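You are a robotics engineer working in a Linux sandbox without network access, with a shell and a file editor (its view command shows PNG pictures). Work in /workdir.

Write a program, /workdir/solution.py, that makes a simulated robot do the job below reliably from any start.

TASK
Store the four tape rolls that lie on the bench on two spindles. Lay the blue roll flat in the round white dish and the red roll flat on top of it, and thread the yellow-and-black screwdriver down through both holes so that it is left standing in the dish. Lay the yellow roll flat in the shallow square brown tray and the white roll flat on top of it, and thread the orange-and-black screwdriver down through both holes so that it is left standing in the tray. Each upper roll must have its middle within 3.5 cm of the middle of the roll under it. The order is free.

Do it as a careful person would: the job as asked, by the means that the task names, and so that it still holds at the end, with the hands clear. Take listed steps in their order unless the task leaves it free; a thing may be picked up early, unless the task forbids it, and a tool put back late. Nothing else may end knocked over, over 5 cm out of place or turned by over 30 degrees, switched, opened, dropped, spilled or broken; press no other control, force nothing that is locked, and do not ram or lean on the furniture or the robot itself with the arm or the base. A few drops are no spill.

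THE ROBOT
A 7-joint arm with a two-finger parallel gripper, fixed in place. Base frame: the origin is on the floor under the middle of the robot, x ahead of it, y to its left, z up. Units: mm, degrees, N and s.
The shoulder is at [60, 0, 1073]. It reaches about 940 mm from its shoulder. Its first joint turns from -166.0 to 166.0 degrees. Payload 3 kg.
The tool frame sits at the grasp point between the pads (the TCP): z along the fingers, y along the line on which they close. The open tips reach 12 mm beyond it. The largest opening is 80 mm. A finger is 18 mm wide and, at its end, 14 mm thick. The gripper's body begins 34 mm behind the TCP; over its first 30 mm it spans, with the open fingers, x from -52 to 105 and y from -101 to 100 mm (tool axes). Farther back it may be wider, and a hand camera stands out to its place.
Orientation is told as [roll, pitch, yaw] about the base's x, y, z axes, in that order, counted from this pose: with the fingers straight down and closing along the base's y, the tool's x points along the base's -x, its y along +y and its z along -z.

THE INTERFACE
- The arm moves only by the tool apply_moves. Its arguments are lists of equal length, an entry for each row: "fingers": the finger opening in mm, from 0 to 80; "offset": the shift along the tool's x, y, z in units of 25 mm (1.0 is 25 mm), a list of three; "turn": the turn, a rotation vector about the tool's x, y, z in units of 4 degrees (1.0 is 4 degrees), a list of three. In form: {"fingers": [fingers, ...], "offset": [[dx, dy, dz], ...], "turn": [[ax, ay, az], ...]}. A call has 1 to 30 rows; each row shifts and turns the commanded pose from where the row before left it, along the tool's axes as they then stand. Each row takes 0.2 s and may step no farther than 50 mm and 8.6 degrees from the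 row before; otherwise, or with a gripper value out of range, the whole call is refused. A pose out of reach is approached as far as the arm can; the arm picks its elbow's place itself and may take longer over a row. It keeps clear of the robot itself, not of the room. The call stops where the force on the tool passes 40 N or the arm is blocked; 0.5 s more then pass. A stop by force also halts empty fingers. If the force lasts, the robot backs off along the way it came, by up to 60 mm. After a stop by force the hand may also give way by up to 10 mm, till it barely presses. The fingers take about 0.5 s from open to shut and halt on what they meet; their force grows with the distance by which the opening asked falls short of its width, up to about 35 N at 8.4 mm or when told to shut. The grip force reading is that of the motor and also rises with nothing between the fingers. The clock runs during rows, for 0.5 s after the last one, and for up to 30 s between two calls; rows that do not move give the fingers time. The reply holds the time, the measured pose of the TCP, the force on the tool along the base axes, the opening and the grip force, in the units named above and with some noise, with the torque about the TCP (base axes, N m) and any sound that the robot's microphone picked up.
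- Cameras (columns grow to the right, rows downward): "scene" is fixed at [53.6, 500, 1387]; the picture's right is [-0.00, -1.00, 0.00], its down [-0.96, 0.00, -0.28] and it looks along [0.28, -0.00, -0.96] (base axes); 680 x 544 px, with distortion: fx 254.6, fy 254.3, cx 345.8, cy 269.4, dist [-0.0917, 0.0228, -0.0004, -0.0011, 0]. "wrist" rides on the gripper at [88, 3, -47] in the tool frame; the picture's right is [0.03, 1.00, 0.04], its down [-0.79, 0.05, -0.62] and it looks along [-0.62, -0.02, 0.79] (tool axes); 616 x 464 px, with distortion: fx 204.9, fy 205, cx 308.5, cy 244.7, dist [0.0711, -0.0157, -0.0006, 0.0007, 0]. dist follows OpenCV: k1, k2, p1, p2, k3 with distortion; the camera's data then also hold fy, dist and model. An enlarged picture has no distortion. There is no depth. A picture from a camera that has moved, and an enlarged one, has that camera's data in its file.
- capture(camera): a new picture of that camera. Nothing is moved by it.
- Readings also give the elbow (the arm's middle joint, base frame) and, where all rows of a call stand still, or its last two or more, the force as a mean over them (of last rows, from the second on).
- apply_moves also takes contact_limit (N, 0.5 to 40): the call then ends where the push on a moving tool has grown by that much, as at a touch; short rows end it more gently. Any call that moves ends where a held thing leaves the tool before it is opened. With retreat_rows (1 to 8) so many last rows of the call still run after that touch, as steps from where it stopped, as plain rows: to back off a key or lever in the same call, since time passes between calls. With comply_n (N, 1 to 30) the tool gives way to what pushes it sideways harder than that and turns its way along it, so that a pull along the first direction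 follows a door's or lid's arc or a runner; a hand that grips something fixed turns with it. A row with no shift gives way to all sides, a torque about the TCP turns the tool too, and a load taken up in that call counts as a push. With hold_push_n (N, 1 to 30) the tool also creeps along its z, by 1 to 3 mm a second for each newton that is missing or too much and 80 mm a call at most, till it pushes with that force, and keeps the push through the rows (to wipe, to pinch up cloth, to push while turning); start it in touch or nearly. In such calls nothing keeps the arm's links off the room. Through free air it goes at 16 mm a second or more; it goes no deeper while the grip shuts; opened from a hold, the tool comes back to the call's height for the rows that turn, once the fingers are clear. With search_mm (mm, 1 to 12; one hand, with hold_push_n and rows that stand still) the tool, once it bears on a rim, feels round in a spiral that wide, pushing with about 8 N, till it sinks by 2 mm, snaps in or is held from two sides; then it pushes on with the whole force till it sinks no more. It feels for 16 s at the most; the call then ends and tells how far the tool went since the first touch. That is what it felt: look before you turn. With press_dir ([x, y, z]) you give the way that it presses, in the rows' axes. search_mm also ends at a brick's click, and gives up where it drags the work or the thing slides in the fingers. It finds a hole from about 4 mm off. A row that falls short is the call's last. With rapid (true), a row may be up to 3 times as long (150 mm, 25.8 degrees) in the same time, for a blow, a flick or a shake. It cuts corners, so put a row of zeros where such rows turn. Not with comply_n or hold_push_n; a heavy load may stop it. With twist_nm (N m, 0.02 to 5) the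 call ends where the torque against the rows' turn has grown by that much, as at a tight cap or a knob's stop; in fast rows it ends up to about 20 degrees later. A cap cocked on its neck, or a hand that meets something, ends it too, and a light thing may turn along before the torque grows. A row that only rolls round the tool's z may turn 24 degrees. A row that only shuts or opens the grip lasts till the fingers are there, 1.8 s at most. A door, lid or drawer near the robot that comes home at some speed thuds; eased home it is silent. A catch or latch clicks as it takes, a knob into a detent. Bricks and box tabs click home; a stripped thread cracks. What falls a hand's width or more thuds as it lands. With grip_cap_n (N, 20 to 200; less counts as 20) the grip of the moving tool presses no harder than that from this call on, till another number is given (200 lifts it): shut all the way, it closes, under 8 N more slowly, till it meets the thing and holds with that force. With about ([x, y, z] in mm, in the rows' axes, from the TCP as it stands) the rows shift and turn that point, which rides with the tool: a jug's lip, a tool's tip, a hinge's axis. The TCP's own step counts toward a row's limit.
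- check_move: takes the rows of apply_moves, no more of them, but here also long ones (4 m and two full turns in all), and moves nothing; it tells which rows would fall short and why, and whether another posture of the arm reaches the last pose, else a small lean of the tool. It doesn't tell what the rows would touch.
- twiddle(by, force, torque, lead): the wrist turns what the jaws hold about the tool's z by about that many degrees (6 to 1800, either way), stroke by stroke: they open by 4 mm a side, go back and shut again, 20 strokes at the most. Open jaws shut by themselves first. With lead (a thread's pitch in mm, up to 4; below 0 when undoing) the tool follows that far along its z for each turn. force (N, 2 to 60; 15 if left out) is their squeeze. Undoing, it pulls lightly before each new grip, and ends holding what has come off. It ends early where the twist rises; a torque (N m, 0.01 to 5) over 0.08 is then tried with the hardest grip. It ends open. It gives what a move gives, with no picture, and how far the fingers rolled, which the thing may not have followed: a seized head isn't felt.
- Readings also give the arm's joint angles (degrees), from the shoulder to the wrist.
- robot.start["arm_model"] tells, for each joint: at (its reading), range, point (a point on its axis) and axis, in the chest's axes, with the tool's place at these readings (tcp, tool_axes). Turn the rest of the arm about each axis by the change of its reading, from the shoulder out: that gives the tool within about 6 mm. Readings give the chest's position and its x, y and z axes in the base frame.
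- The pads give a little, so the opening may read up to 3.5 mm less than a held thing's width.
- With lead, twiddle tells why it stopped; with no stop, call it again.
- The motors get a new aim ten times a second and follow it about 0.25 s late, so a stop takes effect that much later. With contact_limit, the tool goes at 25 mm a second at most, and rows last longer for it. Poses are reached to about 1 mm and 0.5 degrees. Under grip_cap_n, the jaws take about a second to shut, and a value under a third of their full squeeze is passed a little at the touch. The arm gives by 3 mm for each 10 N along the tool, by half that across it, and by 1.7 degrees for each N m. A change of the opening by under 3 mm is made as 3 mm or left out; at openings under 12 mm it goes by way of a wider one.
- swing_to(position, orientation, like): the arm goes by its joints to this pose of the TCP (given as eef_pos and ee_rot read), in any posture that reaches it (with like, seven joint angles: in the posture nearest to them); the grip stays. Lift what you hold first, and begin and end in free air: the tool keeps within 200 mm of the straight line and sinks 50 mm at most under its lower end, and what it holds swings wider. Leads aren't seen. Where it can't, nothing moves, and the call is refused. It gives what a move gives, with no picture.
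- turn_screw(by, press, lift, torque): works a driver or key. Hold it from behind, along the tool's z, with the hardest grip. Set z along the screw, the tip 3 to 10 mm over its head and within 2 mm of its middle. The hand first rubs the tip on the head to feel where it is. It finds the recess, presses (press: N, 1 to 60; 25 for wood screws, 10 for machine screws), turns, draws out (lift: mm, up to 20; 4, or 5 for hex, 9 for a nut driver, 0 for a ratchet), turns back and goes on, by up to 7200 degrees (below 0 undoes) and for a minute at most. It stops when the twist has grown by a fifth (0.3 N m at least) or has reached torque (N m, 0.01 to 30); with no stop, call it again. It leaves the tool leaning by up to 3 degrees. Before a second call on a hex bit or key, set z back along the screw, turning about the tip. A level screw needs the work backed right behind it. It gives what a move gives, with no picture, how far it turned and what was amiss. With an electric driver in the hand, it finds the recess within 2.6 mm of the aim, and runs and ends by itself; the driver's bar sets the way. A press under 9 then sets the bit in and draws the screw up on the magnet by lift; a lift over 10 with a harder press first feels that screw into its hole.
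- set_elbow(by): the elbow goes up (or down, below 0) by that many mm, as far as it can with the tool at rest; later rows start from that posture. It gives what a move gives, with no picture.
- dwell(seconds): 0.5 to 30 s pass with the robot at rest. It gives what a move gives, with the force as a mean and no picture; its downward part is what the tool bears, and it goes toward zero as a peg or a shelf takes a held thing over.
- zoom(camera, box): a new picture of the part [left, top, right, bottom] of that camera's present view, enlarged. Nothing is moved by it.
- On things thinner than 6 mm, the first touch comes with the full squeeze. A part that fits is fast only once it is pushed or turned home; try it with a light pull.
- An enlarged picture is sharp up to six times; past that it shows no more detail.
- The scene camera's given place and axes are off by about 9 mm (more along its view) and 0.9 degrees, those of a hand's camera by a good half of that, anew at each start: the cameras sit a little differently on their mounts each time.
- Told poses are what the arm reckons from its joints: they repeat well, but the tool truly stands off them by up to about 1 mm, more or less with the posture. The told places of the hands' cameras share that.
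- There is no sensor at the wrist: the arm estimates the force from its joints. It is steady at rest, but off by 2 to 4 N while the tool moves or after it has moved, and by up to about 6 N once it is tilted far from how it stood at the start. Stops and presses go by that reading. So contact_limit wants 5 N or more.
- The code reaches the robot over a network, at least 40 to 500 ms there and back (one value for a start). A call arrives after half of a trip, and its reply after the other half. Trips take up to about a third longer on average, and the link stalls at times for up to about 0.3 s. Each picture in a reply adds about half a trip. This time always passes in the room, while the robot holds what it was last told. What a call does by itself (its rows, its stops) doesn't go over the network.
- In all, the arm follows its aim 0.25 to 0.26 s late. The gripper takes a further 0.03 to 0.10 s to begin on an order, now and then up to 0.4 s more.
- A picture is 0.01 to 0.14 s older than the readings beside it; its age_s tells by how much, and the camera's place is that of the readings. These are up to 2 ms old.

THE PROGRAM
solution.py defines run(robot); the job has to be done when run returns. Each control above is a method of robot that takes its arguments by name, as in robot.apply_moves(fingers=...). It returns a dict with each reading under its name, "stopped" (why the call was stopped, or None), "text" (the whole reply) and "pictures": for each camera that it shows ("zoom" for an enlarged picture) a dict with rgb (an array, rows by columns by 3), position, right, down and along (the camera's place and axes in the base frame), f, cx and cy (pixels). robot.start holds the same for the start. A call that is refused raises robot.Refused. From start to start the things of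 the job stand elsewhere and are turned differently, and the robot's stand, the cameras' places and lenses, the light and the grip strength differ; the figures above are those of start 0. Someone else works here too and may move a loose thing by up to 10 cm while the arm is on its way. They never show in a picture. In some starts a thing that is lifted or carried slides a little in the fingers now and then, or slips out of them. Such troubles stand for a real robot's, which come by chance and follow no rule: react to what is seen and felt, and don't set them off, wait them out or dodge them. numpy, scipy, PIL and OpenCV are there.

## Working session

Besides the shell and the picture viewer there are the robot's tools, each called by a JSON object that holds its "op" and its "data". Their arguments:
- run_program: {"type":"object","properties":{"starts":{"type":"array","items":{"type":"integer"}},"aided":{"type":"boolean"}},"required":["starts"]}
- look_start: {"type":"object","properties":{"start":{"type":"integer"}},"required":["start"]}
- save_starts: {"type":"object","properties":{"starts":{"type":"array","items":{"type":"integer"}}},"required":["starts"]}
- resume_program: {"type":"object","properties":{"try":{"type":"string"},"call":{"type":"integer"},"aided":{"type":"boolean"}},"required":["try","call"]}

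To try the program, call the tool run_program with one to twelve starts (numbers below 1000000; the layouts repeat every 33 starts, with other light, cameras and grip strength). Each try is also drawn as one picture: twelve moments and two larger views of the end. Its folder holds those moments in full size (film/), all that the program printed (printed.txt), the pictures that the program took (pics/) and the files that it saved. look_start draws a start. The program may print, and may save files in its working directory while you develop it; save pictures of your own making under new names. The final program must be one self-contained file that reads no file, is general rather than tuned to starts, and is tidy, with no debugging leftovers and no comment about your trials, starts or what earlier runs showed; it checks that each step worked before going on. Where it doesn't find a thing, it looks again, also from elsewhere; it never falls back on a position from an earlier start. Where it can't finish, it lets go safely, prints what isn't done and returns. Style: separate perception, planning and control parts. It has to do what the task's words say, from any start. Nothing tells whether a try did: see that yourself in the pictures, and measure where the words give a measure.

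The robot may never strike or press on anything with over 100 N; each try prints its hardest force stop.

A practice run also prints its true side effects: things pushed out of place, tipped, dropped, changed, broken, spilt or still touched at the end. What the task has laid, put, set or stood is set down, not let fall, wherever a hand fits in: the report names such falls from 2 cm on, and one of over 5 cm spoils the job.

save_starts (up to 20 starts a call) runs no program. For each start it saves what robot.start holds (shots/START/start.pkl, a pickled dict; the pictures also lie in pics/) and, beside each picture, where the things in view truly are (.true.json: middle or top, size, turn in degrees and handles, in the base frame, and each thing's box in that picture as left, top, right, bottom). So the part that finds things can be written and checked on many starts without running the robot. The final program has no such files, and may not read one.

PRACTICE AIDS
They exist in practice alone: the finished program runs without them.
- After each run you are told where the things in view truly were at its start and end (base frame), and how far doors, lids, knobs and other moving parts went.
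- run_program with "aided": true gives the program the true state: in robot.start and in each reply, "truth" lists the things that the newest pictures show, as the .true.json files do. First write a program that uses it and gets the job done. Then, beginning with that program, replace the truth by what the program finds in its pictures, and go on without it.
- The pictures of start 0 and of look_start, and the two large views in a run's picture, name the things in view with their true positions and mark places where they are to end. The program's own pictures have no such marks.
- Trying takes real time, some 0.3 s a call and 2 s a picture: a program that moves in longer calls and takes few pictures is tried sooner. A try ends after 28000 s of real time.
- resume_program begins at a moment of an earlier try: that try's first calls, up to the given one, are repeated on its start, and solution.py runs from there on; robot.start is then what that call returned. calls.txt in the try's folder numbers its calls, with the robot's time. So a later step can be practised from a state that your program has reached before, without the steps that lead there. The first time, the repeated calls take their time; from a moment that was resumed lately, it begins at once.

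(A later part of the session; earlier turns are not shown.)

```bash
cd /workdir && ls && wc -l src/* dev/*
```

```text
dev
pics
runs
shots
solution.py
src
start0
view
   159 src/a_head.py
   118 src/b1_view.py
   189 src/b2_shapes.py
    88 src/b3_search.py
   267 src/b4_scene.py
    72 src/c_kin.py
   362 src/d_plan.py
   114 src/e_ctrl.py
   358 src/f_job.py
  1795 dev/S.py
  1643 dev/S_old.py
   123 dev/aided_job.py
     1 dev/build.sh
    10 dev/carton.py
    14 dev/collect1.py
    46 dev/data.py
    15 dev/e1.py
    32 dev/e2.py
    30 dev/e3.py
    19 dev/e4.py
    14 dev/e_common.py
     4 dev/ed.py
     7 dev/exp.sh
    12 dev/flaps.py
    15 dev/lean.py
     7 dev/lg.py
    37 dev/lib0.py
    15 dev/ortho.py
    14 dev/ov.py
   360 dev/ov.txt
    13 dev/pics.py
     8 dev/sheet.py
    19 dev/slides.py
    18 dev/sm.py
    26 dev/spy.py
     7 dev/t1.py
    29 dev/t_cal.py
    21 dev/t_drv.py
    16 dev/t_far.py
    25 dev/t_fit.py
    13 dev/t_held.py
    18 dev/t_ik.py
    24 dev/t_paint.py
    42 dev/t_plan.py
    22 dev/t_search.py
    11 dev/t_slid.py
    20 dev/t_st2.py
    12 dev/t_stereo.py
    32 dev/t_wb.py
    68 dev/tail.py
    19 dev/truth.py
  6403 total
```

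```bash
cd /workdir && cat src/a_head.py src/e_ctrl.py
```

```text
"""Stack four tape rolls in pairs and stand a screwdriver through each pair.

Parts, in order: the things and their geometry, perception, planning, control, the job.
Lengths are in mm and angles in degrees; positions are in the robot's base frame.
"""
from collections import Counter, namedtuple
from contextlib import suppress
from copy import copy
from itertools import product

import cv2
import numpy as np
from scipy.optimize import least_squares
from scipy.spatial import cKDTree
from scipy.spatial.transform import Rotation
from scipy.stats import gmean

# ======================================================================================
# The things and their geometry
# ======================================================================================

Spindle = namedtuple("Spindle", "holder lower upper driver")
DISH, TRAY = "white dish", "brown tray"
SPINDLES = (Spindle(DISH, "blue roll", "red roll", "yellow screwdriver"),
            Spindle(TRAY, "yellow roll", "white roll", "orange screwdriver"))
ROLLS = tuple(name for s in SPINDLES for name in (s.lower, s.upper))
DRIVERS = tuple(s.driver for s in SPINDLES)
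THINGS = ROLLS + (DISH, TRAY) + DRIVERS
ROUND_THINGS = ROLLS + (DISH,)
SPINDLE_OF = {name: s for s in SPINDLES for name in s}
BELOW = {name: under for s in SPINDLES for under, name in zip(s, s[1:])}

ROLL_RADIUS, ROLL_HEIGHT, BORE_RADIUS, WALL_MIDDLE = 52.0, 48.0, 36.5, 43.5
CORE_RADIUS = 38.2                              # of the card core's upper edge
DISH_RADIUS, DISH_HEIGHT = 54.5, 24.0
TRAY_HALF, TRAY_HEIGHT, TRAY_WALL = np.array([79.7, 69.7]), 30.0, 2.6
SEAT_HEIGHT = {DISH: DISH_HEIGHT, TRAY: 3.5, **dict.fromkeys(ROLLS, ROLL_HEIGHT)}   # of a roll laid on it
FLOOR_HEIGHT = {DISH: 8.0, TRAY: 3.5}           # where the screwdriver's tip comes to stand
DRIVER_LENGTH = dict(zip(DRIVERS, (214.0, 204.0)))
HANDLE_LENGTH = dict(zip(DRIVERS, (107.0, 99.0)))
HANDLE_RADIUS, COLLAR_RADIUS, SHAFT_RADIUS = 16.0, 13.5, 3.0
HANDLE_PROFILE = ((0.0, 6.0), (0.04, 12.5), (0.13, 16.5), (0.5, 16.7), (0.77, 13.3), (0.92, 13.3), (1.0, 10.0))
BLACK_BAND = (0.17, 0.763)                      # like the profile, in shares of the handle's length
CAPS = ((0.15, 17.5), (0.89, 13.0))             # middles and radii of the handle's coloured ends

UP = np.array([0.0, 0.0, 1.0])
FINGERS_DOWN = np.diag([-1.0, 1.0, -1.0])


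class Setback(Exception):
    """A step has not gone as planned; the job looks again and goes on from what it finds."""


class OutOfReach(Setback):
    """The planner has found no pose or path for a step."""


class Frame:
    """A rigid placement.

    Rolls, dish and tray have their origin in the middle of the underside and z up;
    a screwdriver has it at the butt, with x towards the tip.
    """

    def __init__(self, origin, axes=None):
        self.origin = np.array(origin, float)
        self.axes = np.eye(3) if axes is None else np.array(axes, float)

    def __matmul__(self, other):
        return Frame(self.place(other.origin), self.axes @ other.axes)

    def place(self, points):
        return np.asarray(points, float) @ self.axes.T + self.origin

    def local(self, points):
        return (np.asarray(points, float) - self.origin) @ self.axes

    def inverse(self):
        return Frame(-self.origin @ self.axes, self.axes.T)

    def tilt(self):
        return float(np.degrees(np.arccos(np.clip(self.axes[2, 2], -1, 1))))


def kind_of(name):
    return ROLLS if name in ROLLS else DRIVERS


def turn(vector):
    """Rotation matrix of a rotation vector."""
    return Rotation.from_rotvec(vector, degrees=True).as_matrix()


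def lying(name, place, yaw=0.0):
    """The frame of a thing that lies on a level surface at `place`."""
    frame = Frame(place, turn(yaw * UP))
    return frame @ Frame(HANDLE_RADIUS * UP, turn([0, 2.1, 0])) if name in DRIVERS else frame


def heading(angle):
    """Level unit vector(s) at that angle from the x axis."""
    angle = np.radians(angle)
    return np.stack([np.cos(angle), np.sin(angle), np.zeros_like(angle)], -1)


def bearing(vector):
    return float(np.degrees(np.arctan2(vector[1], vector[0])))


def dip(direction):
    """How far a unit vector points under the horizon."""
    return float(np.degrees(np.arcsin(np.clip(-direction[2], -1, 1))))


def wrap(angle, middle=0.0):
    """The same angle within half a turn of `middle`."""
    return (angle - middle + 180.0) % 360.0 - 180.0 + middle


def unit(vector):
    return vector / np.maximum(np.linalg.norm(vector, axis=-1, keepdims=True), 1e-9)


def hinge(value):
    return np.maximum(value, 0.0)


def level_distance(a, b):
    return float(np.hypot(a[0] - b[0], a[1] - b[1]))


def make_pose(position, yaw, pitch=0.0, roll=0.0):
    """A tool pose [x, y, z, yaw, roll, pitch].

    With all angles zero the fingers point down and the camera looks along +x. Pitch swings
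    the fingers back about the line on which they close, roll swings them to the left.
    """
    return np.array([*position, yaw, roll, pitch], float)


def pose_axes(poses):
    poses = np.asarray(poses)
    turns = Rotation.from_euler("ZXY", poses[..., 3:].reshape(-1, 3), degrees=True)
    return turns.as_matrix().reshape(poses.shape[:-1] + (3, 3)) @ FINGERS_DOWN


def pose_frame(pose):
    return Frame(pose[:3], pose_axes(pose))


def frame_pose(frame, near_yaw):
    yaw, roll, pitch = Rotation.from_matrix(frame.axes @ FINGERS_DOWN).as_euler("ZXY", degrees=True)
    return make_pose(frame.origin, wrap(yaw, near_yaw), pitch, roll)


def shifted(pose, offset):
    return np.concatenate([pose[:3] + offset, pose[3:]])


# ======================================================================================
# Control
# ======================================================================================

class Slipped(Exception):
    """The held thing has left the fingers; `frame` is where it was last."""

    def __init__(self, name, frame):
        super().__init__(f"the {name} has slipped out of the fingers")
        self.name, self.frame = name, frame


class Slid(Exception):
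    """The held thing no longer lies in the fingers as it must."""


class Arm:
    """The robot's calls, in terms of tool poses."""

    def __init__(self, robot):
        self.robot = robot
        self.load = None
        self._read(robot.start, 0.0)
        self.opening = min(self.width, 80.0)

    def _read(self, reply, near_yaw):
        axes = Rotation.from_euler("xyz", reply["ee_rot"], degrees=True).as_matrix() @ FINGERS_DOWN
        self.frame = Frame(reply["eef_pos"], axes)
        self.pose = frame_pose(self.frame, near_yaw)
        self.joints = np.array(reply["joint angles"], float)
        self.width = float(reply["width"])

    def _call(self, control, near_yaw, **arguments):
        """Returns why the robot stopped, if it did."""
        try:
            reply = control(**arguments)
        except self.robot.Refused as refusal:
            raise Setback(f"a move was refused: {refusal}") from refusal
        self._read(reply, near_yaw)
        return reply["stopped"]

    def _apply(self, poses, **options):
        """One call with a row for each pose."""
        frames = [self.frame, *map(pose_frame, poses)]
        steps = [here.inverse() @ there for here, there in zip(frames, frames[1:])]
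        return self._call(self.robot.apply_moves, (self.pose[3] + poses[-1][3]) / 2,
                          fingers=[float(self.opening)] * len(steps),
                          offset=[(step.origin / 25).tolist() for step in steps],
                          turn=[(Rotation.from_matrix(step.axes).as_rotvec(degrees=True) / 4).tolist() for step in steps],
                          **options)

    def _follow(self, waypoints, stride, **options):
        """Along straight lines, `stride` mm a row; returns why the robot stopped, if it did."""
        poses, start, stopped = [], self.pose, None
        for goal in waypoints:
            change = goal - start
            rows = int(max(np.linalg.norm(change[:3]) / stride, np.abs(change[3:]).sum() / min(8.0, stride / 4 + 1))) + 1
            poses += [start + change * (row + 1) / rows for row in range(rows)]
            start = goal
        while poses and not stopped:
            stopped, poses = self._apply(poses[:30], **options), poses[30:]
            if self.load and stopped:
                self.pause(0.5)
            self._check_load()
        return stopped

    def _check_load(self):
        if self.load and self.width < 1.5:
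            (name, held), self.load = self.load, None
            raise Slipped(name, self.frame @ held)

    def move(self, *waypoints, stride=None):
        """Through free air."""
        stopped = self._follow(waypoints, stride or (25.0 if self.load else 40.0))
        if stopped:
            raise Setback(f"a move was cut short: {stopped}")
        if np.abs(self.pose - waypoints[-1]).max() > 6:
            raise Setback("the arm fell short of a pose")

    def feel(self, *waypoints, stride=5.0, force=7.0):
        """Slowly, stopping at a touch; returns whether there was one."""
        return bool(self._follow(waypoints, stride, contact_limit=force))

    def pause(self, seconds):
        self._call(self.robot.dwell, self.pose[3], seconds=seconds)

    def twisted(self):
        """Whether the arm has drifted into a posture in which it would soon meet the ends of its joints."""
        return self.joints[1] < 0 or abs(self.joints[2]) > 35

    def untwist(self):
        """Raises the elbow and turns the upper arm straight, with the tool at rest."""
        self._call(self.robot.set_elbow, self.pose[3], by=300)
        note('untwist', self.joints, self.pose.round())  #DEV
        swivel, lean, twist, *others = self.joints.tolist()
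        self._call(self.robot.swing_to, self.pose[3], position=self.frame.origin.tolist(),
                   orientation=Rotation.from_matrix(self.frame.axes @ FINGERS_DOWN).as_euler("xyz", degrees=True).tolist(),
                   like=[wrap(swivel + twist), float(lean * np.cos(np.radians(twist))), 0.0, *others])
        note('untwisted', self.joints, self.pose.round())  #DEV

    def grip(self, opening):
        self.opening = opening
        self._apply([self.pose] * 3)

    def shot(self):
        """A picture of the hand camera, with the palm and the fingers as its screens."""
        picture = self.robot.capture(camera="wrist")["pictures"]["wrist"]
        screens = [[(x, y, z) for y in (-100, 100) for x, z in ((-52, -36), (-18, -33), (18, -35), (30, -50), (-52, -50))]]
        for side in (-1, 1):
            screens.append([(x, side * (self.width / 2 + y), z) for x in (-11, 11)
                            for y, z in ((-2, 14), (15, 14), (29, -34), (-2, -34))])
        return Shot(picture, [self.frame.place(corners) for corners in screens])
```

```bash
cd /workdir && cat src/f_job.py
```

```text
# ======================================================================================
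# The job
# ======================================================================================

STATION_SPACING = 29.0      # in azimuth, between the places from which the bench is surveyed
CALIBRATION_VIEWS = ((-70, 0, 20), (10, 0, -25), (95, 0, -22), (170, 25, 0))    # yaw, pitch, roll
ORDER = tuple(name for layer in list(zip(*SPINDLES))[1:] for name in layer)
MOST_ATTEMPTS = 10          # for each thing


class Observer:
    """Takes the hand camera to where it sees what the job needs to know."""

    def __init__(self, arm, scene, planner):
        self.arm, self.scene, self.planner = arm, scene, planner
        self.azimuth = planner.kinematics.azimuth
        azimuths = self.azimuth(arm.pose) + STATION_SPACING * np.arange(-9, 10)
        self.stations = list(azimuths[np.abs(azimuths) < 140])

    def travel(self, pose):
        self.arm.move(*self.planner.route(pose))

    def view(self):
        """A new view; it also tells how the load lies in the fingers, and leaves out what that hides."""
        shot = self.arm.shot()
        if self.arm.load:
            name, held = self.arm.load
            between_fingers = self.scene.view(Shot(shot.picture, shot.screens[:1]))
            if name in ROLLS:
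                self.arm.load = Load(name, refit_held_roll(name, held, self.arm.frame, between_fingers))
            elif driver_has_slid(name, held, self.arm.frame, between_fingers):
                raise Slid(f"the {name} has slid in the fingers")
            shot.screens.append(outline(name, self.arm.frame @ self.arm.load.frame))
        return self.scene.view(shot)

    def straighten_arm(self):
        if self.arm.twisted():
            with suppress(Setback):
                self.travel(self.planner.rest_pose())
                self.arm.untwist()

    # ---- at the beginning ----

    def survey(self):
        """Finds the bench, the things and the tall obstacles, and calibrates the camera."""
        self.arm.opening = 0.0
        series = self._visit_stations()
        if not self.scene.things:
            raise Setback("none of the things is to be seen")
        self.straighten_arm()
        self.scene.calibrate([shots[0] for shots in series] + self._slanted_shots())
        self.scene.take_stock(series)

    def _visit_stations(self):
        """A series of shots from each station that is near a thing; from further ones while any is missing."""
        waiting, series, first = list(self.stations), [], self.azimuth(self.arm.pose)
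        while waiting:
            found = np.array([self.azimuth(middle_of(*thing)) for thing in self.scene.things.items()] or [first])
            near = [station for station in waiting if np.abs(found - station).min() < 0.7 * STATION_SPACING]
            if not near and len(self.scene.things) == len(THINGS):
                break
            station = min(near or waiting,
                          key=lambda station: abs(station - (self.azimuth(self.arm.pose) if near else found.mean())))
            waiting.remove(station)
            with suppress(Setback):
                series.append([self._shot_from(pose) for pose in self.planner.station(station)])
                self.scene.add_station(series[-1])
        return series

    def _slanted_shots(self):
        middles = np.array([middle_of(*thing) for thing in self.scene.things.items() if thing[0] in ROUND_THINGS])
        if not len(middles):
            return []
        target = min(middles, key=lambda middle: np.linalg.norm(middles - middle, axis=1).mean()
                     + level_distance(middle, self.planner.kinematics.shoulder))
        shots = []
        for yaw, pitch, roll in CALIBRATION_VIEWS:
            with suppress(Setback):
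                yaws = self.azimuth(target) + yaw + np.array([0, -15, 15, -30, 30])
                shots.append(self._shot_from(self.planner.viewpoint(target, 220, yaws, [pitch], roll, limit=150)))
        return shots

    def _shot_from(self, pose):
        self.travel(pose)
        return self.arm.shot()

    # ---- during the work ----

    def look_at(self, target, yaws=None):
        if self.arm.load and self.arm.load.name in DRIVERS:
            self.travel(self.planner.viewpoint(target, 240, yaws, (50, 30, 10)))
        else:
            self.travel(self.planner.viewpoint(target, 170, yaws, (-15, -5, 5)))
        return self.view()

    def find(self, name):
        """Searches for a thing that isn't where it was: round that place, then all over the bench."""
        self.scene.forget(name)
        place = self.arm.pose[:3]
        if self.scene.last_seen[name]:
            place = np.append(middle_of(name, self.scene.last_seen[name])[:2], self.scene.bench + 100)
            for turned in (-40, 40, 120):
                with suppress(Setback):
                    view = self.look_at(place, self.azimuth(place) + turned + np.array([0, -15, 15]))
                    if self.scene.update(name, view, radius=200.0):
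                        return
        for station in sorted(self.stations, key=lambda station: abs(station - self.azimuth(place)))[:6]:
            with suppress(Setback):
                self.travel(self.planner.station(station)[0])
                view = self.view()
                if self.scene.update(name, view, ahead_of(view), SURVEY_RADIUS):
                    return
        raise Setback(f"the {name} is nowhere to be seen")

    def watch(self, name, view=None):
        """Looks at a thing until it is seen at rest; returns whether it is still where it was."""
        first = self.scene.things[name]
        for _ in range(8):
            before = self.scene.things[name]
            if not self.scene.update(name, view or self.view()):
                self.find(name)
                return False
            if displacement(name, before, self.scene.things[name]) < 6:
                break
            view = None
        return displacement(name, first, self.scene.things[name]) < 6


class Job:
    """Brings one thing after the other to its place, and looks to see that it is there."""

    def __init__(self, robot):
        self.arm = Arm(robot)
        self.scene = Scene(robot.start["pictures"]["scene"]["position"], self.arm.pose[2] - 200)
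        self.planner = Planner(Kinematics(robot.start), self.scene, self.arm)
        self.observer = Observer(self.arm, self.scene, self.planner)
        self.attempts = Counter()

    def run(self):
        self.observer.survey()
        while name := self._next() or self._next_after_inspection():
            self.attempts[name] += 1
            note('STEP', name, self.attempts[name])  #DEV
            self._attempt(self._bring, name)

    def finish(self):
        """Leaves the hand empty and clear; returns the things that are not in their places."""
        for step in (self._put_aside, self._lower_and_let_go):
            if self.arm.load:
                self._attempt(step)
        self._attempt(self._stand_back)
        return [name for name in ORDER if not self.scene.in_place(name)]

    def _next(self):
        for name in ORDER:
            ready = BELOW[name] not in BELOW or self.scene.in_place(BELOW[name])
            if ready and not self.scene.in_place(name) and self.attempts[name] < MOST_ATTEMPTS:
                return name
        return None

    def _next_after_inspection(self):
        for spindle in reversed(SPINDLES):
            self._attempt(self._inspect, spindle)
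        return self._next()

    def _attempt(self, step, *arguments):
        try:
            step(*arguments)
        except Slipped as slip:
            print(f"Setback: {slip}.")
            note('SLIP', slip)  #DEV
            self.scene.forget(slip.name, slip.frame)
        except Slid as slide:
            print(f"Setback: {slide}.")
            note('SLIP', slide)  #DEV
        except Setback as setback:
            print(f"Setback: {setback}.")
            note('SETBACK', setback, self.arm.pose.round())  #DEV
            if step != self._back_off:
                self._attempt(self._back_off)

    def _back_off(self):
        if self.arm.pose[2] < self.scene.bench + 330:
            self.arm.feel(shifted(self.arm.pose, 50 * UP - 10 * heading(self.observer.azimuth(self.arm.pose))), force=10)

    def _stand_back(self):
        self.observer.travel(self.planner.station(self.observer.azimuth(self.arm.pose))[0])

    def _inspect(self, spindle):
        """Looks at what can be seen of a spindle: its top roll and its screwdriver."""
        stack = [name for name in spindle[:3] if self.scene.in_place(name)]
        if stack and not self.arm.load:
            self.arm.opening = 0.0
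            target, yaws = middle_of(stack[-1], self.scene.things[stack[-1]]) + 20 * UP, None
            if self.scene.in_place(spindle.driver):     # not from where its butt points
                driver = self.scene.things[spindle.driver]
                target, yaws = driver.place([60, 0, 0]), bearing(-driver.axes[:, 0]) + np.arange(-80, 81, 20)
            view = self.observer.look_at(target, yaws)
            for name in (stack[-1], spindle.driver):
                if self.scene.in_place(name) and not self.observer.watch(name, view):
                    view = None

    def _bring(self, name):
        if self.arm.load:
            self._put_aside()
        for needed in (BELOW[name], name):
            if needed not in self.scene.things:
                self.observer.find(needed)
        if self.scene.in_place(name):
            return
        for other in dict.fromkeys(self.scene.lying_on(name) + self.scene.lying_on(BELOW[name])):
            if other != name:
                self._clear_away(other)
        if name in ROLLS:
            self._pick_up(name, self.planner.roll_grip)
            self._lay(name)
        else:
            self._pick_up_driver(name)
            self._thread(name)

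    # ---- taking ----

    def _pick_up(self, name, plan):
        self.observer.straighten_arm()
        way_out = self._seize(name, plan)
        axis = (self.arm.frame @ self.arm.load.frame).axes[:, 0]
        if name in DRIVERS and dip(axis) > 35:
            way_out = [shifted(self.arm.pose, -140 * axis)]
        if self.arm.feel(*way_out, force=12):
            raise Setback(f"the {name} has caught on something")

    def _pick_up_driver(self, name):
        if not self.scene.on_bench(name) and self.scene.berths[DRIVERS]:
            self._clear_away(name)
        try:
            self._pick_up(name, self.planner.driver_grip)
        except OutOfReach:
            self._fetch(name)
            self._pick_up(name, self.planner.driver_grip)

    def _clear_away(self, name):
        self._pick_up(name, self.planner.roll_grip if name in ROLLS else self.planner.driver_fetch)
        self._put_aside()

    def _seize(self, name, plan):
        """Comes down on a thing, following it if it moves, and closes the fingers on it; returns the way back."""
        arm, things = self.arm, self.scene.things
        for _ in range(6):
            planned = things[name]
            look, above, grip = plan(name)
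            thickness, opening = grip_sizes(name, planned.local(grip[:3])[0])
            arm.opening = opening
            self.observer.travel(look)
            if self.observer.watch(name):
                arm.move(corrected(above, name, planned, things[name]), stride=20)
                if self.observer.watch(name):
                    break
        else:
            raise Setback(f"the {name} does not stay where it is")
        above, grip = (corrected(pose, name, planned, things[name]) for pose in (above, grip))
        arm.feel(above, grip, stride=4)
        if np.linalg.norm(arm.pose[:3] - grip[:3]) < 4:
            arm.grip(0.0)
            if abs(arm.width - thickness) < thickness / 4 + 2.5:
                arm.load = Load(name, arm.frame.inverse() @ things[name])
                self.scene.take(name)
                return above, look
            note('width', arm.width)  #DEV
            arm.grip(opening)
        arm.move(above, look, stride=18)
        raise Setback(f"the fingers have missed the {name}")

    def _fetch(self, name):
        """Shifts a screwdriver to where it can be gripped for threading."""
        self._seize(name, self.planner.driver_fetch)
        self.arm.feel(*self.planner.driver_shift(), force=10)
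        self._set_down(shifted(self.arm.pose, -8 * UP))

    # ---- leaving ----

    def _let_go(self):
        (name, held), self.arm.load = self.arm.load, None
        self.scene.things[name] = self.arm.frame @ held
        self.arm.grip(self.arm.width + 11)

    def _lay(self, name):
        self.observer.view()
        for _ in range(6):
            self._check_below(name)
            self.observer.travel(self.planner.laying())
            if self.observer.watch(BELOW[name]):
                break
        else:
            raise Setback(f"the {BELOW[name]} does not stay where it is")
        arm = self.arm
        pose = self.planner.flat_pose(Frame(self.scene.seat(name)), arm.pose[3])
        arm.move(shifted(pose, 42 * UP), stride=18)
        if arm.feel(shifted(pose, 8 * UP)):
            raise Setback(f"something is in the way of the {name}")
        self._set_down(pose)

    def _check_below(self, name):
        if not self.scene.in_place(BELOW[name]):
            raise Setback(f"the {BELOW[name]} is no longer in its place")

    def _put_aside(self):
        over, lying_there = self.planner.putting_aside()
        self.observer.travel(over)
        touched = self.arm.feel(shifted(lying_there, 18 * UP))
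        self._set_down(self.arm.pose if touched else lying_there)

    def _set_down(self, pose):
        """Goes the last few millimetres, lets go, withdraws and sees how the thing lies."""
        arm, name = self.arm, self.arm.load.name
        touched = arm.feel(shifted(pose, 0.3 * UP), stride=1.5, force=5)
        note('down', touched, (arm.pose - pose).round(1))  #DEV
        self._let_go()
        arm.move(shifted(arm.pose, 80 * (UP if name in ROLLS else -arm.frame.axes[:, 2])), stride=20)
        self.observer.watch(name)

    def _lower_and_let_go(self):
        self.arm.feel(shifted(self.arm.pose, (self.scene.bench - self.arm.pose[2]) * UP), force=6)
        self._let_go()
        self.arm.move(shifted(self.arm.pose, -60 * self.arm.frame.axes[:, 2]), stride=15)

    def _thread(self, name):
        self.observer.view()
        for _ in range(6):
            self._check_below(name)
            yaws = self.planner.threading()[0, 3] + np.arange(-30, 31, 15)
            if self.observer.watch(BELOW[name], self.observer.look_at(self.scene.bore(name)[1], yaws)):
                break
        else:
            raise Setback(f"the {BELOW[name]} does not stay where it is")
        arm = self.arm
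        over, standing, leant, *away = self.planner.threading()
        self.observer.travel(over)
        self.observer.view()
        if arm.feel(shifted(standing, 14 * UP)) or not arm.feel(shifted(standing, -10 * UP), stride=1.5, force=5):
            arm.move(over, stride=15)
            raise Setback(f"the {name} has missed the floor under the holes")
        note('down', (arm.pose - standing).round(1))  #DEV
        arm.move(shifted(leant, (arm.pose[2] - standing[2] + 0.3) * UP), stride=4)
        self._let_go()
        arm.grip(DRIVER_RELEASE)
        arm.move(*away, stride=15)
        self._inspect(SPINDLE_OF[name])


def run(robot):
    job = Job(robot)
    try:
        job.run()
    except Exception as error:      # whatever it is, the hand is still to be emptied and taken clear
        print(f"The job cannot go on: {error}.")
        note(traceback.format_exc())  #DEV
    missing = job.finish()
    print("Not in place: " + ", ".join(missing) + "." if missing else "Both spindles are complete.")
```

```bash
cd /workdir && cat src/d_plan.py
```

```text
HAND_SPHERES = np.array(                                    # x, y, z, radius in the tool frame
    [(0, y, -52, 18) for y in np.linspace(-84, 84, 8)]
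    + [(0, y, -72, 32) for y in np.linspace(-71, 71, 5)]
    + [(-37, y, -53, 16) for y in (-25, 0, 25)]
    + [(100, 0, -60, 25), (65, 0, -90, 18)]                 # camera and bracket
    + [(0, 0, -125, 52), (0, 50, -130, 40), (0, -50, -130, 40), (0, 0, -190, 54), (0, 0, -250, 54)],
    float)

CAMERA = np.array([88.0, 0.0, -47.0])                       # roughly, in the tool frame

ROLL_GRIP_DEPTH = 14.0      # of the TCP under a roll's upper face
DRIVER_GRIP = 37.0          # of the TCP from a screwdriver's butt
DRIVER_LEAN = 14.0          # the most that a screwdriver is meant to lean when it is let go
ROLL_OPENING, ROLL_RELEASE, DRIVER_OPENING, DRIVER_RELEASE = 38.0, 27.0, 45.0, 62.0

Option = namedtuple("Option", "cost poses")
Load = namedtuple("Load", "name frame")                     # a held thing, in the tool frame


def finger_spheres(opening):
    return np.array([(0, side * (opening / 2 + out), z, radius) for side in (-1, 1)
                     for out, z, radius in ((6, 3, 9), (9, -11, 11), (12, -25, 14))], float)


def grip_sizes(name, station):
    """The thickness of a thing and the opening to grip it with; `station` is the grip's x in its frame."""
    return (16.0, ROLL_OPENING) if name in ROLLS else (5.5, 17.0) if station > HANDLE_LENGTH[name] else (31.0, DRIVER_OPENING)


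def thing_spheres(name, frame):
    """A roll or a screwdriver as spheres."""
    if name in DRIVERS:
        handle = HANDLE_LENGTH[name]
        stations = np.append(np.linspace(15, handle - 10, 6), np.linspace(handle + 12, DRIVER_LENGTH[name] - 3, 6))
        middles, radii = np.outer(stations, heading(0.0)), np.repeat([HANDLE_RADIUS + 1, SHAFT_RADIUS + 1], 6)
    else:
        middles = np.vstack([circle(ROLL_RADIUS - 7, height, 12)[0] for height in (8, ROLL_HEIGHT - 8)])
        radii = np.full(len(middles), 8.0)
    return np.column_stack([frame.place(middles), radii])


def columns(name, frame):
    """A thing as upright cylinders: x, y, height of the top, radius."""
    if name in DRIVERS:
        spheres = thing_spheres(name, frame)
        return spheres + spheres[:, 3:] * [0, 0, 1, 0]
    if name == TRAY:
        steps = np.linspace(-1, 1, 13)
        rim = [(a, b) for a in steps for b in steps if max(abs(a), abs(b)) == 1] * (TRAY_HALF - 2.5)
        return np.array([(*frame.place([x, y, TRAY_HEIGHT]), 3.0) for x, y in rim])
    if name == DISH:
        return np.array([(*frame.place(DISH_HEIGHT * UP), DISH_RADIUS)])
    sin, cos = np.sin(np.radians(frame.tilt())), abs(frame.axes[2, 2])
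    top = frame.place(ROLL_HEIGHT / 2 * UP) + (ROLL_HEIGHT / 2 * cos + ROLL_RADIUS * sin) * UP
    return np.array([(*top, ROLL_RADIUS + 5 * sin)])


def carried(spheres, poses):
    """Spheres of the tool frame at each of the poses."""
    middles = spheres[:, :3] @ pose_axes(poses).transpose(0, 2, 1) + poses[:, None, :3]
    return np.concatenate([middles, np.broadcast_to(spheres[:, 3:], (*middles.shape[:2], 1))], 2)


def corrected(pose, name, before, after):
    """The pose, moved as the thing's frame has been."""
    if name in ROLLS:
        return shifted(pose, middle_of(name, after) - middle_of(name, before))
    swing = wrap(bearing(after.axes[:, 0]) - bearing(before.axes[:, 0]))
    return np.array([*after.place(before.local(pose[:3])), pose[3] + swing, *pose[4:]])


class Planner:
    """Chooses grips and paths that the arm can follow and that keep it clear of the things."""

    def __init__(self, kinematics, scene, arm):
        self.kinematics, self.scene, self.arm = kinematics, scene, arm

    # ---- judging candidates ----

    def _gaps(self, spheres, obstacles, floor):
        """Least distance of spheres [n, m, 4] from upright cylinders and from a level over the bench."""
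        gaps = (spheres[..., 2] - spheres[..., 3]).min(1) - self.scene.bench - floor
        if len(obstacles):
            offset = np.float32(spheres[:, :, None, :3]) - np.float32(obstacles[:, :3])
            beside, above = np.hypot(offset[..., 0], offset[..., 1]) - np.float32(obstacles[:, 3]), offset[..., 2]
            distance = np.hypot(hinge(beside), hinge(above)) + np.minimum(np.maximum(beside, above), 0)
            gaps = np.minimum(gaps, (distance.min(2) - spheres[..., 3]).min(1))
        return gaps

    def _tall_gaps(self, spheres):
        distances = self.scene.tall.query(spheres[..., :3], eps=0.05, distance_upper_bound=170.0)[0]
        return (np.minimum(distances, 999.0) - spheres[..., 3]).min(1)

    def _brink(self, points):
        """Cost of holding a thing where, if it slipped, it would come down at these points."""
        inside = np.maximum(self.scene.front.local(points)[..., 0], -20.0)
        return hinge(110 - inside) + 4 * hinge(50 - inside)

    def _obstacles(self, without=()):
        parts = [columns(name, frame) for name, frame in self.scene.things.items() if name not in without]
        return np.vstack(parts) if parts else np.zeros((0, 4))

    def _judge(self, paths, opening=None, touching=(), in_transit=False, clutter=CLUTTER_HEIGHT):
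        """Cost of each path [n, waypoints, 6]; infinite where the arm could not follow it.

        Fingers and load may come near the things named in `touching`. Unless the paths are for
        transit, the way to their first waypoint only sets the arm's posture.
        """
        solid, avoided = self._obstacles(), self._obstacles(touching)
        tips = finger_spheres(self.arm.width if opening is None else opening)
        if self.arm.load:
            tips = np.vstack([tips, thing_spheres(*self.arm.load)])

        def clearances(poses, links):
            body, ends = np.concatenate([carried(HAND_SPHERES, poses), links], 1), carried(tips, poses)
            return np.array([self._gaps(body, solid, clutter),
                             self._gaps(ends, avoided, clutter if in_transit else -30.0),
                             self._tall_gaps(np.concatenate([body, ends], 1))])

        least = np.array([[-6.0], [-6.0], [-20.0]])
        if in_transit:
            links = self.kinematics.wrist_and_forearm(self.arm.joints[None])[0]
            least = np.minimum(least, clearances(self.arm.pose[None], links) - 1)
        joints = np.tile(self.arm.joints, (len(paths), 1))
        corners = np.concatenate([np.tile(self.arm.pose, (len(paths), 1, 1)), paths], 1)
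        worst, summed = np.zeros((2, len(paths)))
        for leg in range(paths.shape[1]):
            start, change = corners[:, leg], corners[:, leg + 1] - corners[:, leg]
            lengths = np.maximum(np.linalg.norm(change[:, :3], axis=1), 2.4 * np.abs(change[:, 3:]).max(1))
            steps = int(lengths.max() / 35) + 1
            for step in range(1, steps + 1):
                poses = start + change * step / steps
                joints, short = self.kinematics.follow(joints, poses)
                if not (in_transit or leg or step == steps):
                    continue
                links, spare = self.kinematics.wrist_and_forearm(joints)
                body, ends, tall = gaps = clearances(poses, links)
                cost = (3 * hinge(35 - body) + 30 * hinge(5 - body)
                        + 4 * hinge((25 if in_transit else 15) - ends) + 30 * hinge(2 - ends)
                        + 0.5 * hinge(100 - tall) + 4 * hinge(40 - tall) + 20 * hinge(10 - tall)
                        + 3 * hinge(20 - self.kinematics.room(joints)) + 4 * hinge(15 - spare))
                if self.arm.load:
                    cost += self._brink(poses[:, :3]) / 3
                summed += cost * lengths / steps / 300
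                worst = np.maximum(worst, np.where((short < 1.5) & (gaps > least).all(0), cost, np.inf))
        return worst + summed

    def _best(self, options, purpose, limit=np.inf, **conditions):
        paths = np.array([option.poses for option in options])
        costs = self._judge(paths, **conditions) + [option.cost for option in options] if options else [np.inf]
        if options: note_plan(self, purpose, costs, paths)  #DEV
        if not min(costs) < limit:
            raise OutOfReach(f"there is no clear way to {purpose}")
        return paths[np.argmin(costs)]

    def _yaws(self, point, step=15.0):
        return np.round(self.kinematics.azimuth(point) / step) * step + np.arange(-120.0, 211.0, step)

    def _turning(self, pose):
        return np.abs(pose[3:] - self.arm.pose[3:]).sum() / 12

    # ---- paths and viewpoints ----

    def route(self, goal):
        """Waypoints from the present pose to `goal`, no higher than they need to be."""
        start, shoulder = self.arm.pose, self.kinematics.shoulder
        direct = np.array([[goal]])
        if self._judge(direct, in_transit=True)[0] < 10:
            return direct[0]
        options = [Option(0.0, [start, goal, goal])]
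        for rise, inward, (early, late) in product((0, 30, 70, 120, 190), (0, 60, 140, 240),
                                                   ((0, 1), (0.5, 1), (1, 1), (0, 0.5))):
            vias = []
            for end, share in ((start, early), (goal, late)):
                pull = min(inward, hinge(level_distance(end, shoulder) - 400))
                position = end[:3] - pull * heading(self.kinematics.azimuth(end))
                position[2] = max(start[2], goal[2]) + rise
                vias.append(np.append(position, start[3:] + share * (goal[3:] - start[3:])))
            options.append(Option(5 + rise / 4 + inward / 10 + 4 * (early + 1 - late), [*vias, goal]))
        return self._best(options, "travel", in_transit=True)

    def station(self, azimuth):
        """Poses high over the bench: one to survey it from, and three beside that one for depth."""
        options = []
        for radius, aside in product((505, 460, 410, 360), (0, -7, 7)):
            yaw = azimuth + aside
            first = make_pose(self.kinematics.shoulder + radius * heading(yaw) + 140 * UP, yaw, -3.0)
            options.append(Option((505 - radius) / 2 + 2 * abs(aside),
                                  [first] + [shifted(first, 45 * heading(yaw + way)) for way in (-60, 0, 60)]))
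        return self._best(options, "survey the bench")

    def rest_pose(self):
        """A pose in free air at which the upper arm stands upright, so that it can turn about itself."""
        options = []
        for aside, (radius, height) in product((0, -15, 15, -30, 30), ((545, -30), (515, -90), (565, 30))):
            yaw = self.kinematics.azimuth(self.arm.pose) + aside
            options.append(Option(abs(aside) / 3 + abs(height + 30) / 6,
                                  [make_pose(self.kinematics.shoulder + radius * heading(yaw) + height * UP, yaw)]))
        return self._best(options, "straighten the arm")[0]

    def viewpoint(self, target, distance, yaws=None, pitches=(0.0,), roll=0.0, limit=np.inf):
        """A pose from which the hand camera sees `target` past the fingers and their load."""
        load, aside = self.arm.load, 0.0
        if load and load.name in ROLLS:
            aside = -0.4 * distance * np.sign(load.frame.origin[1])
        options = []
        yaws = self._yaws(target) if yaws is None else wrap(yaws, self.kinematics.azimuth(target) + 45)
        for yaw, pitch, slope, farther in product(yaws, pitches, (0.2, 0.45) if load else (0.45, 0.7), (0, 70)):
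            pose = make_pose(target, yaw, pitch, roll)
            pose[:3] -= pose_axes(pose) @ [CAMERA[0] - slope * (distance + farther - CAMERA[2]), aside, distance + farther]
            cost = self._turning(pose) + np.linalg.norm(pose[:3] - self.arm.pose[:3]) / 20 + farther / 3
            options.append(Option(cost + abs(pitch - pitches[0]), [pose]))
        return self._best(options, "get a view", limit)[0]

    # ---- rolls ----

    def _pinches(self, roll):
        """Paths [yaw, kind of grip] from a pose to look from down to a pinch of the roll's wall."""
        axis = roll.axes[:, 2]
        lean = Rotation.align_vectors(axis, UP)[0].as_matrix()
        middle = roll.place((ROLL_HEIGHT - ROLL_GRIP_DEPTH) * UP)
        yaws, paths = self._yaws(middle), []
        for yaw, side, pitch in product(yaws, (-1, 1), (0, 12, 24, -8, -14)):
            axes = lean @ pose_axes(make_pose(middle, yaw, pitch))
            grip = frame_pose(Frame(middle + side * WALL_MIDDLE * axes[:, 1], axes), yaw)
            paths.append([shifted(grip, 36 * axis - 45 * axes[:, 2]), shifted(grip, 36 * axis), grip])
        return np.reshape(paths, (len(yaws), -1, 3, 6))

    def roll_grip(self, name):
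        """Poses to look from, to pause just over the roll and to pinch it, such that it can be set down too."""
        paths = self._pinches(self.scene.things[name])
        later = np.zeros(paths.shape[1])
        if BELOW[name] in self.scene.things:
            onward = self._pinches(Frame(self.scene.seat(name)))
            costs = self._judge(onward.reshape(-1, 3, 6), ROLL_RELEASE, THINGS).reshape(onward.shape[:2])
            later = np.minimum(costs.min(0), 2000) + np.abs(onward[0, :, 0, 5])
        middle = middle_of(name, self.scene.things[name])
        swung = middle + 1.5 * (paths[:, :, -1, :3] - middle)       # a slipping roll swings past its pinch
        options = [Option(cost + self._turning(path[0]), path)
                   for cost, path in zip((later + self._brink(swung)).ravel(), paths.reshape(-1, 3, 6))]
        return self._best(options, f"grip the {name}", opening=ROLL_OPENING, touching=[name])

    def flat_pose(self, place, yaw):
        """The pose near that yaw at which the held thing lies at the frame `place`, a roll turned any way."""
        name, held = self.arm.load
        if name in ROLLS:
            axes = pose_axes(make_pose(place.origin, yaw)) @ held.axes
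            place = Frame(place.origin, Rotation.align_vectors(UP, axes[:, 2])[0].as_matrix() @ axes)
        return frame_pose(place @ held.inverse(), yaw)

    def laying(self):
        """The pose from which to see the held roll's seat, such that it can be laid there and left."""
        name = self.arm.load.name
        seat = self.scene.seat(name)
        hover = max(self.scene.bench + CLUTTER_HEIGHT + 25 - seat[2], 45.0)
        options = []
        for yaw in self._yaws(seat, 10.0):
            pose = self.flat_pose(Frame(seat), yaw)
            over, left = shifted(pose, hover * UP), shifted(pose, 80 * UP)
            past = unit((seat - pose_frame(pose).place(CAMERA)) * [1, 1, 0])
            for cost, offset in ((0, 45 * past), (10, 55 * UP)):
                options.append(Option(cost + self._turning(pose), [shifted(over, offset), over, pose, left]))
        touching = [other for other in SPINDLE_OF[name] if other != TRAY]
        return self._best(options, f"lay the {name}", opening=ROLL_RELEASE, touching=touching)[0]

    def putting_aside(self):
        """Poses over a free berth, and with the held thing lying there."""
        name = self.arm.load.name
        options = []
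        for berth in self.scene.berths[kind_of(name)]:
            for yaw in self._yaws(berth.origin, 15.0 if name in ROLLS else 150.0):
                pose = self.flat_pose(berth, yaw)
                over = shifted(pose, np.clip(self.arm.pose[2] - pose[2], 80, 180) * UP)
                options.append(Option(self._turning(pose) + level_distance(pose, self.arm.pose) / 5, [over, pose]))
        return self._best(options, f"put the {name} aside", opening=self.arm.width + 11, clutter=25.0)

    # ---- screwdrivers ----

    def driver_grip(self, name):
        """Poses to look from, to pause just over the handle, and to grip it with the camera at its butt."""
        driver = self.scene.things[name]
        point = driver.place([DRIVER_GRIP, 0, 0])
        yaw = wrap(bearing(driver.axes[:, 0]), self.kinematics.azimuth(point) + 45)
        options = []
        for pitch, roll, inward in product((0, -4, 4), (0, 4, -4, 8, -8), (0, 20)):
            grip = make_pose(point, yaw, dip(driver.axes[:, 0]) + pitch, roll)
            back = -pose_axes(grip)[:, 2]
            grip = shifted(grip, (2 + abs(roll) / 4) * back)
            look = shifted(grip, 95 * back - inward * heading(self.kinematics.azimuth(point)))
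            options.append(Option(4 * abs(pitch) + 4 * abs(roll) + inward / 2, [look, shifted(grip, 35 * back), grip]))
        return self._best(options, f"grip the {name}", opening=DRIVER_OPENING, touching=[name])

    def driver_fetch(self, name):
        """For a screwdriver that lies too far or awkwardly: any grip that will do to shift it."""
        driver, handle = self.scene.things[name], HANDLE_LENGTH[name]
        options = []
        for station, way, pitch, roll in product((22, 42, 60, handle - 14, handle + 16), (1, -1),
                                                 (0, 15, 30, 38), range(0, 37, 3)):
            point = driver.place([station, 0, 0])
            azimuth = self.kinematics.azimuth(point)
            yaw = wrap(bearing(way * driver.axes[:, 0]), azimuth + 45)
            grip = make_pose(point, yaw, dip(way * driver.axes[:, 0]) + pitch, roll * np.sign(wrap(azimuth - yaw)))
            slant = np.radians(np.abs(grip[4:]))
            lowest = ((grip_sizes(name, station)[1] / 2 + 14) * np.sin(slant[0])
                      + (12 * np.cos(slant[1]) + 9 * np.sin(slant[1])) * np.cos(slant[0]))
            back = -pose_axes(grip)[:, 2]
            shy = hinge(self.scene.bench + 1.5 + lowest - point[2]) / back[2]
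            grip = shifted(grip, shy * back)
            cost = 8 * shy + 2 * roll + pitch / 2 + abs(station - 55) / 3 + 25 * (station > handle)
            options.append(Option(cost, [shifted(grip, 90 * back - 15 * heading(azimuth)),
                                         shifted(grip, 32 * back), grip]))
        return self._best(options, f"reach the {name}", opening=DRIVER_OPENING, touching=[name], clutter=-10.0)

    def driver_shift(self):
        """Poses that take the held screwdriver, just off the bench, to where it can be gripped well."""
        name, held = self.arm.load
        middle = middle_of(name, self.arm.frame @ held)
        way = min(((berth.origin - middle) * [1, 1, 0] for berth in self.scene.berths[ROLLS]), key=np.linalg.norm)
        raised = shifted(self.arm.pose, 6 * UP)
        obstacles = self._obstacles()
        options = []
        for share, swing in product(np.linspace(0, 1, 9), range(-90, 91, 15)):
            goal = raised.copy()
            goal[:3] = middle + share * way + turn(swing * UP) @ (raised[:3] - middle)
            goal[3] += swing
            moved = pose_frame(goal) @ held
            point = moved.place([DRIVER_GRIP, 0, 0])
            twist = wrap(bearing(moved.axes[:, 0]) - self.kinematics.azimuth(point) - 45)
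            gap = self._gaps(thing_spheres(name, moved)[None], obstacles, -50)[0]
            cost = (5 * hinge(level_distance(point, self.kinematics.shoulder) - 750) + 10 * hinge(abs(twist) - 130)
                    + 10 * hinge(40 - gap) + abs(swing) + share * np.linalg.norm(way) / 4)
            options.append(Option(cost, [raised, goal]))
        return self._best(options, f"shift the {name}", clutter=-10.0)

    def driver_pose(self, tip, yaw, lean, toward):
        """The pose near that yaw at which the held screwdriver stands on `tip` and leans that way."""
        name, held = self.arm.load
        axes = pose_axes(make_pose(tip, yaw, 90.0))
        wanted = -np.sin(np.radians(lean)) * heading(toward) - np.cos(np.radians(lean)) * UP
        axes = Rotation.align_vectors(wanted, axes @ held.axes[:, 0])[0].as_matrix() @ axes
        return frame_pose(Frame(tip - axes @ held.place([DRIVER_LENGTH[name], 0, 0]), axes), yaw)

    def threading(self):
        """Poses with the tip over the bore and on its floor, leant to the rim, withdrawn, and raised."""
        name = self.arm.load.name
        floor, rim = self.scene.bore(name)
        depth = rim[2] - floor[2]
        thickness = COLLAR_RADIUS if depth > DRIVER_LENGTH[name] - HANDLE_LENGTH[name] else SHAFT_RADIUS
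        options = []
        for yaw, aside in product(self._yaws(floor, 10.0), (0, -50, 50, -90, 90)):
            toward = yaw + 180 + aside
            play = BORE_RADIUS - thickness - 0.5 + (rim - floor) @ heading(toward)
            lean = min(np.degrees(np.arctan(play / depth)), DRIVER_LEAN)
            tip = floor + (play - depth * np.tan(np.radians(lean))) * heading(toward)
            over = self.driver_pose(rim + 32 * UP, yaw, 4.0, toward)
            standing, leant = (self.driver_pose(tip, yaw, angle, toward) for angle in (4.0, lean))
            withdrawn = shifted(leant, 40 * heading(yaw) + 25 * UP)
            options.append(Option(self._turning(over) + abs(aside) / 4,
                                  [over, standing, leant, withdrawn, shifted(withdrawn, 70 * UP)]))
        return self._best(options, f"thread the {name}", opening=DRIVER_RELEASE, touching=SPINDLE_OF[name])
```

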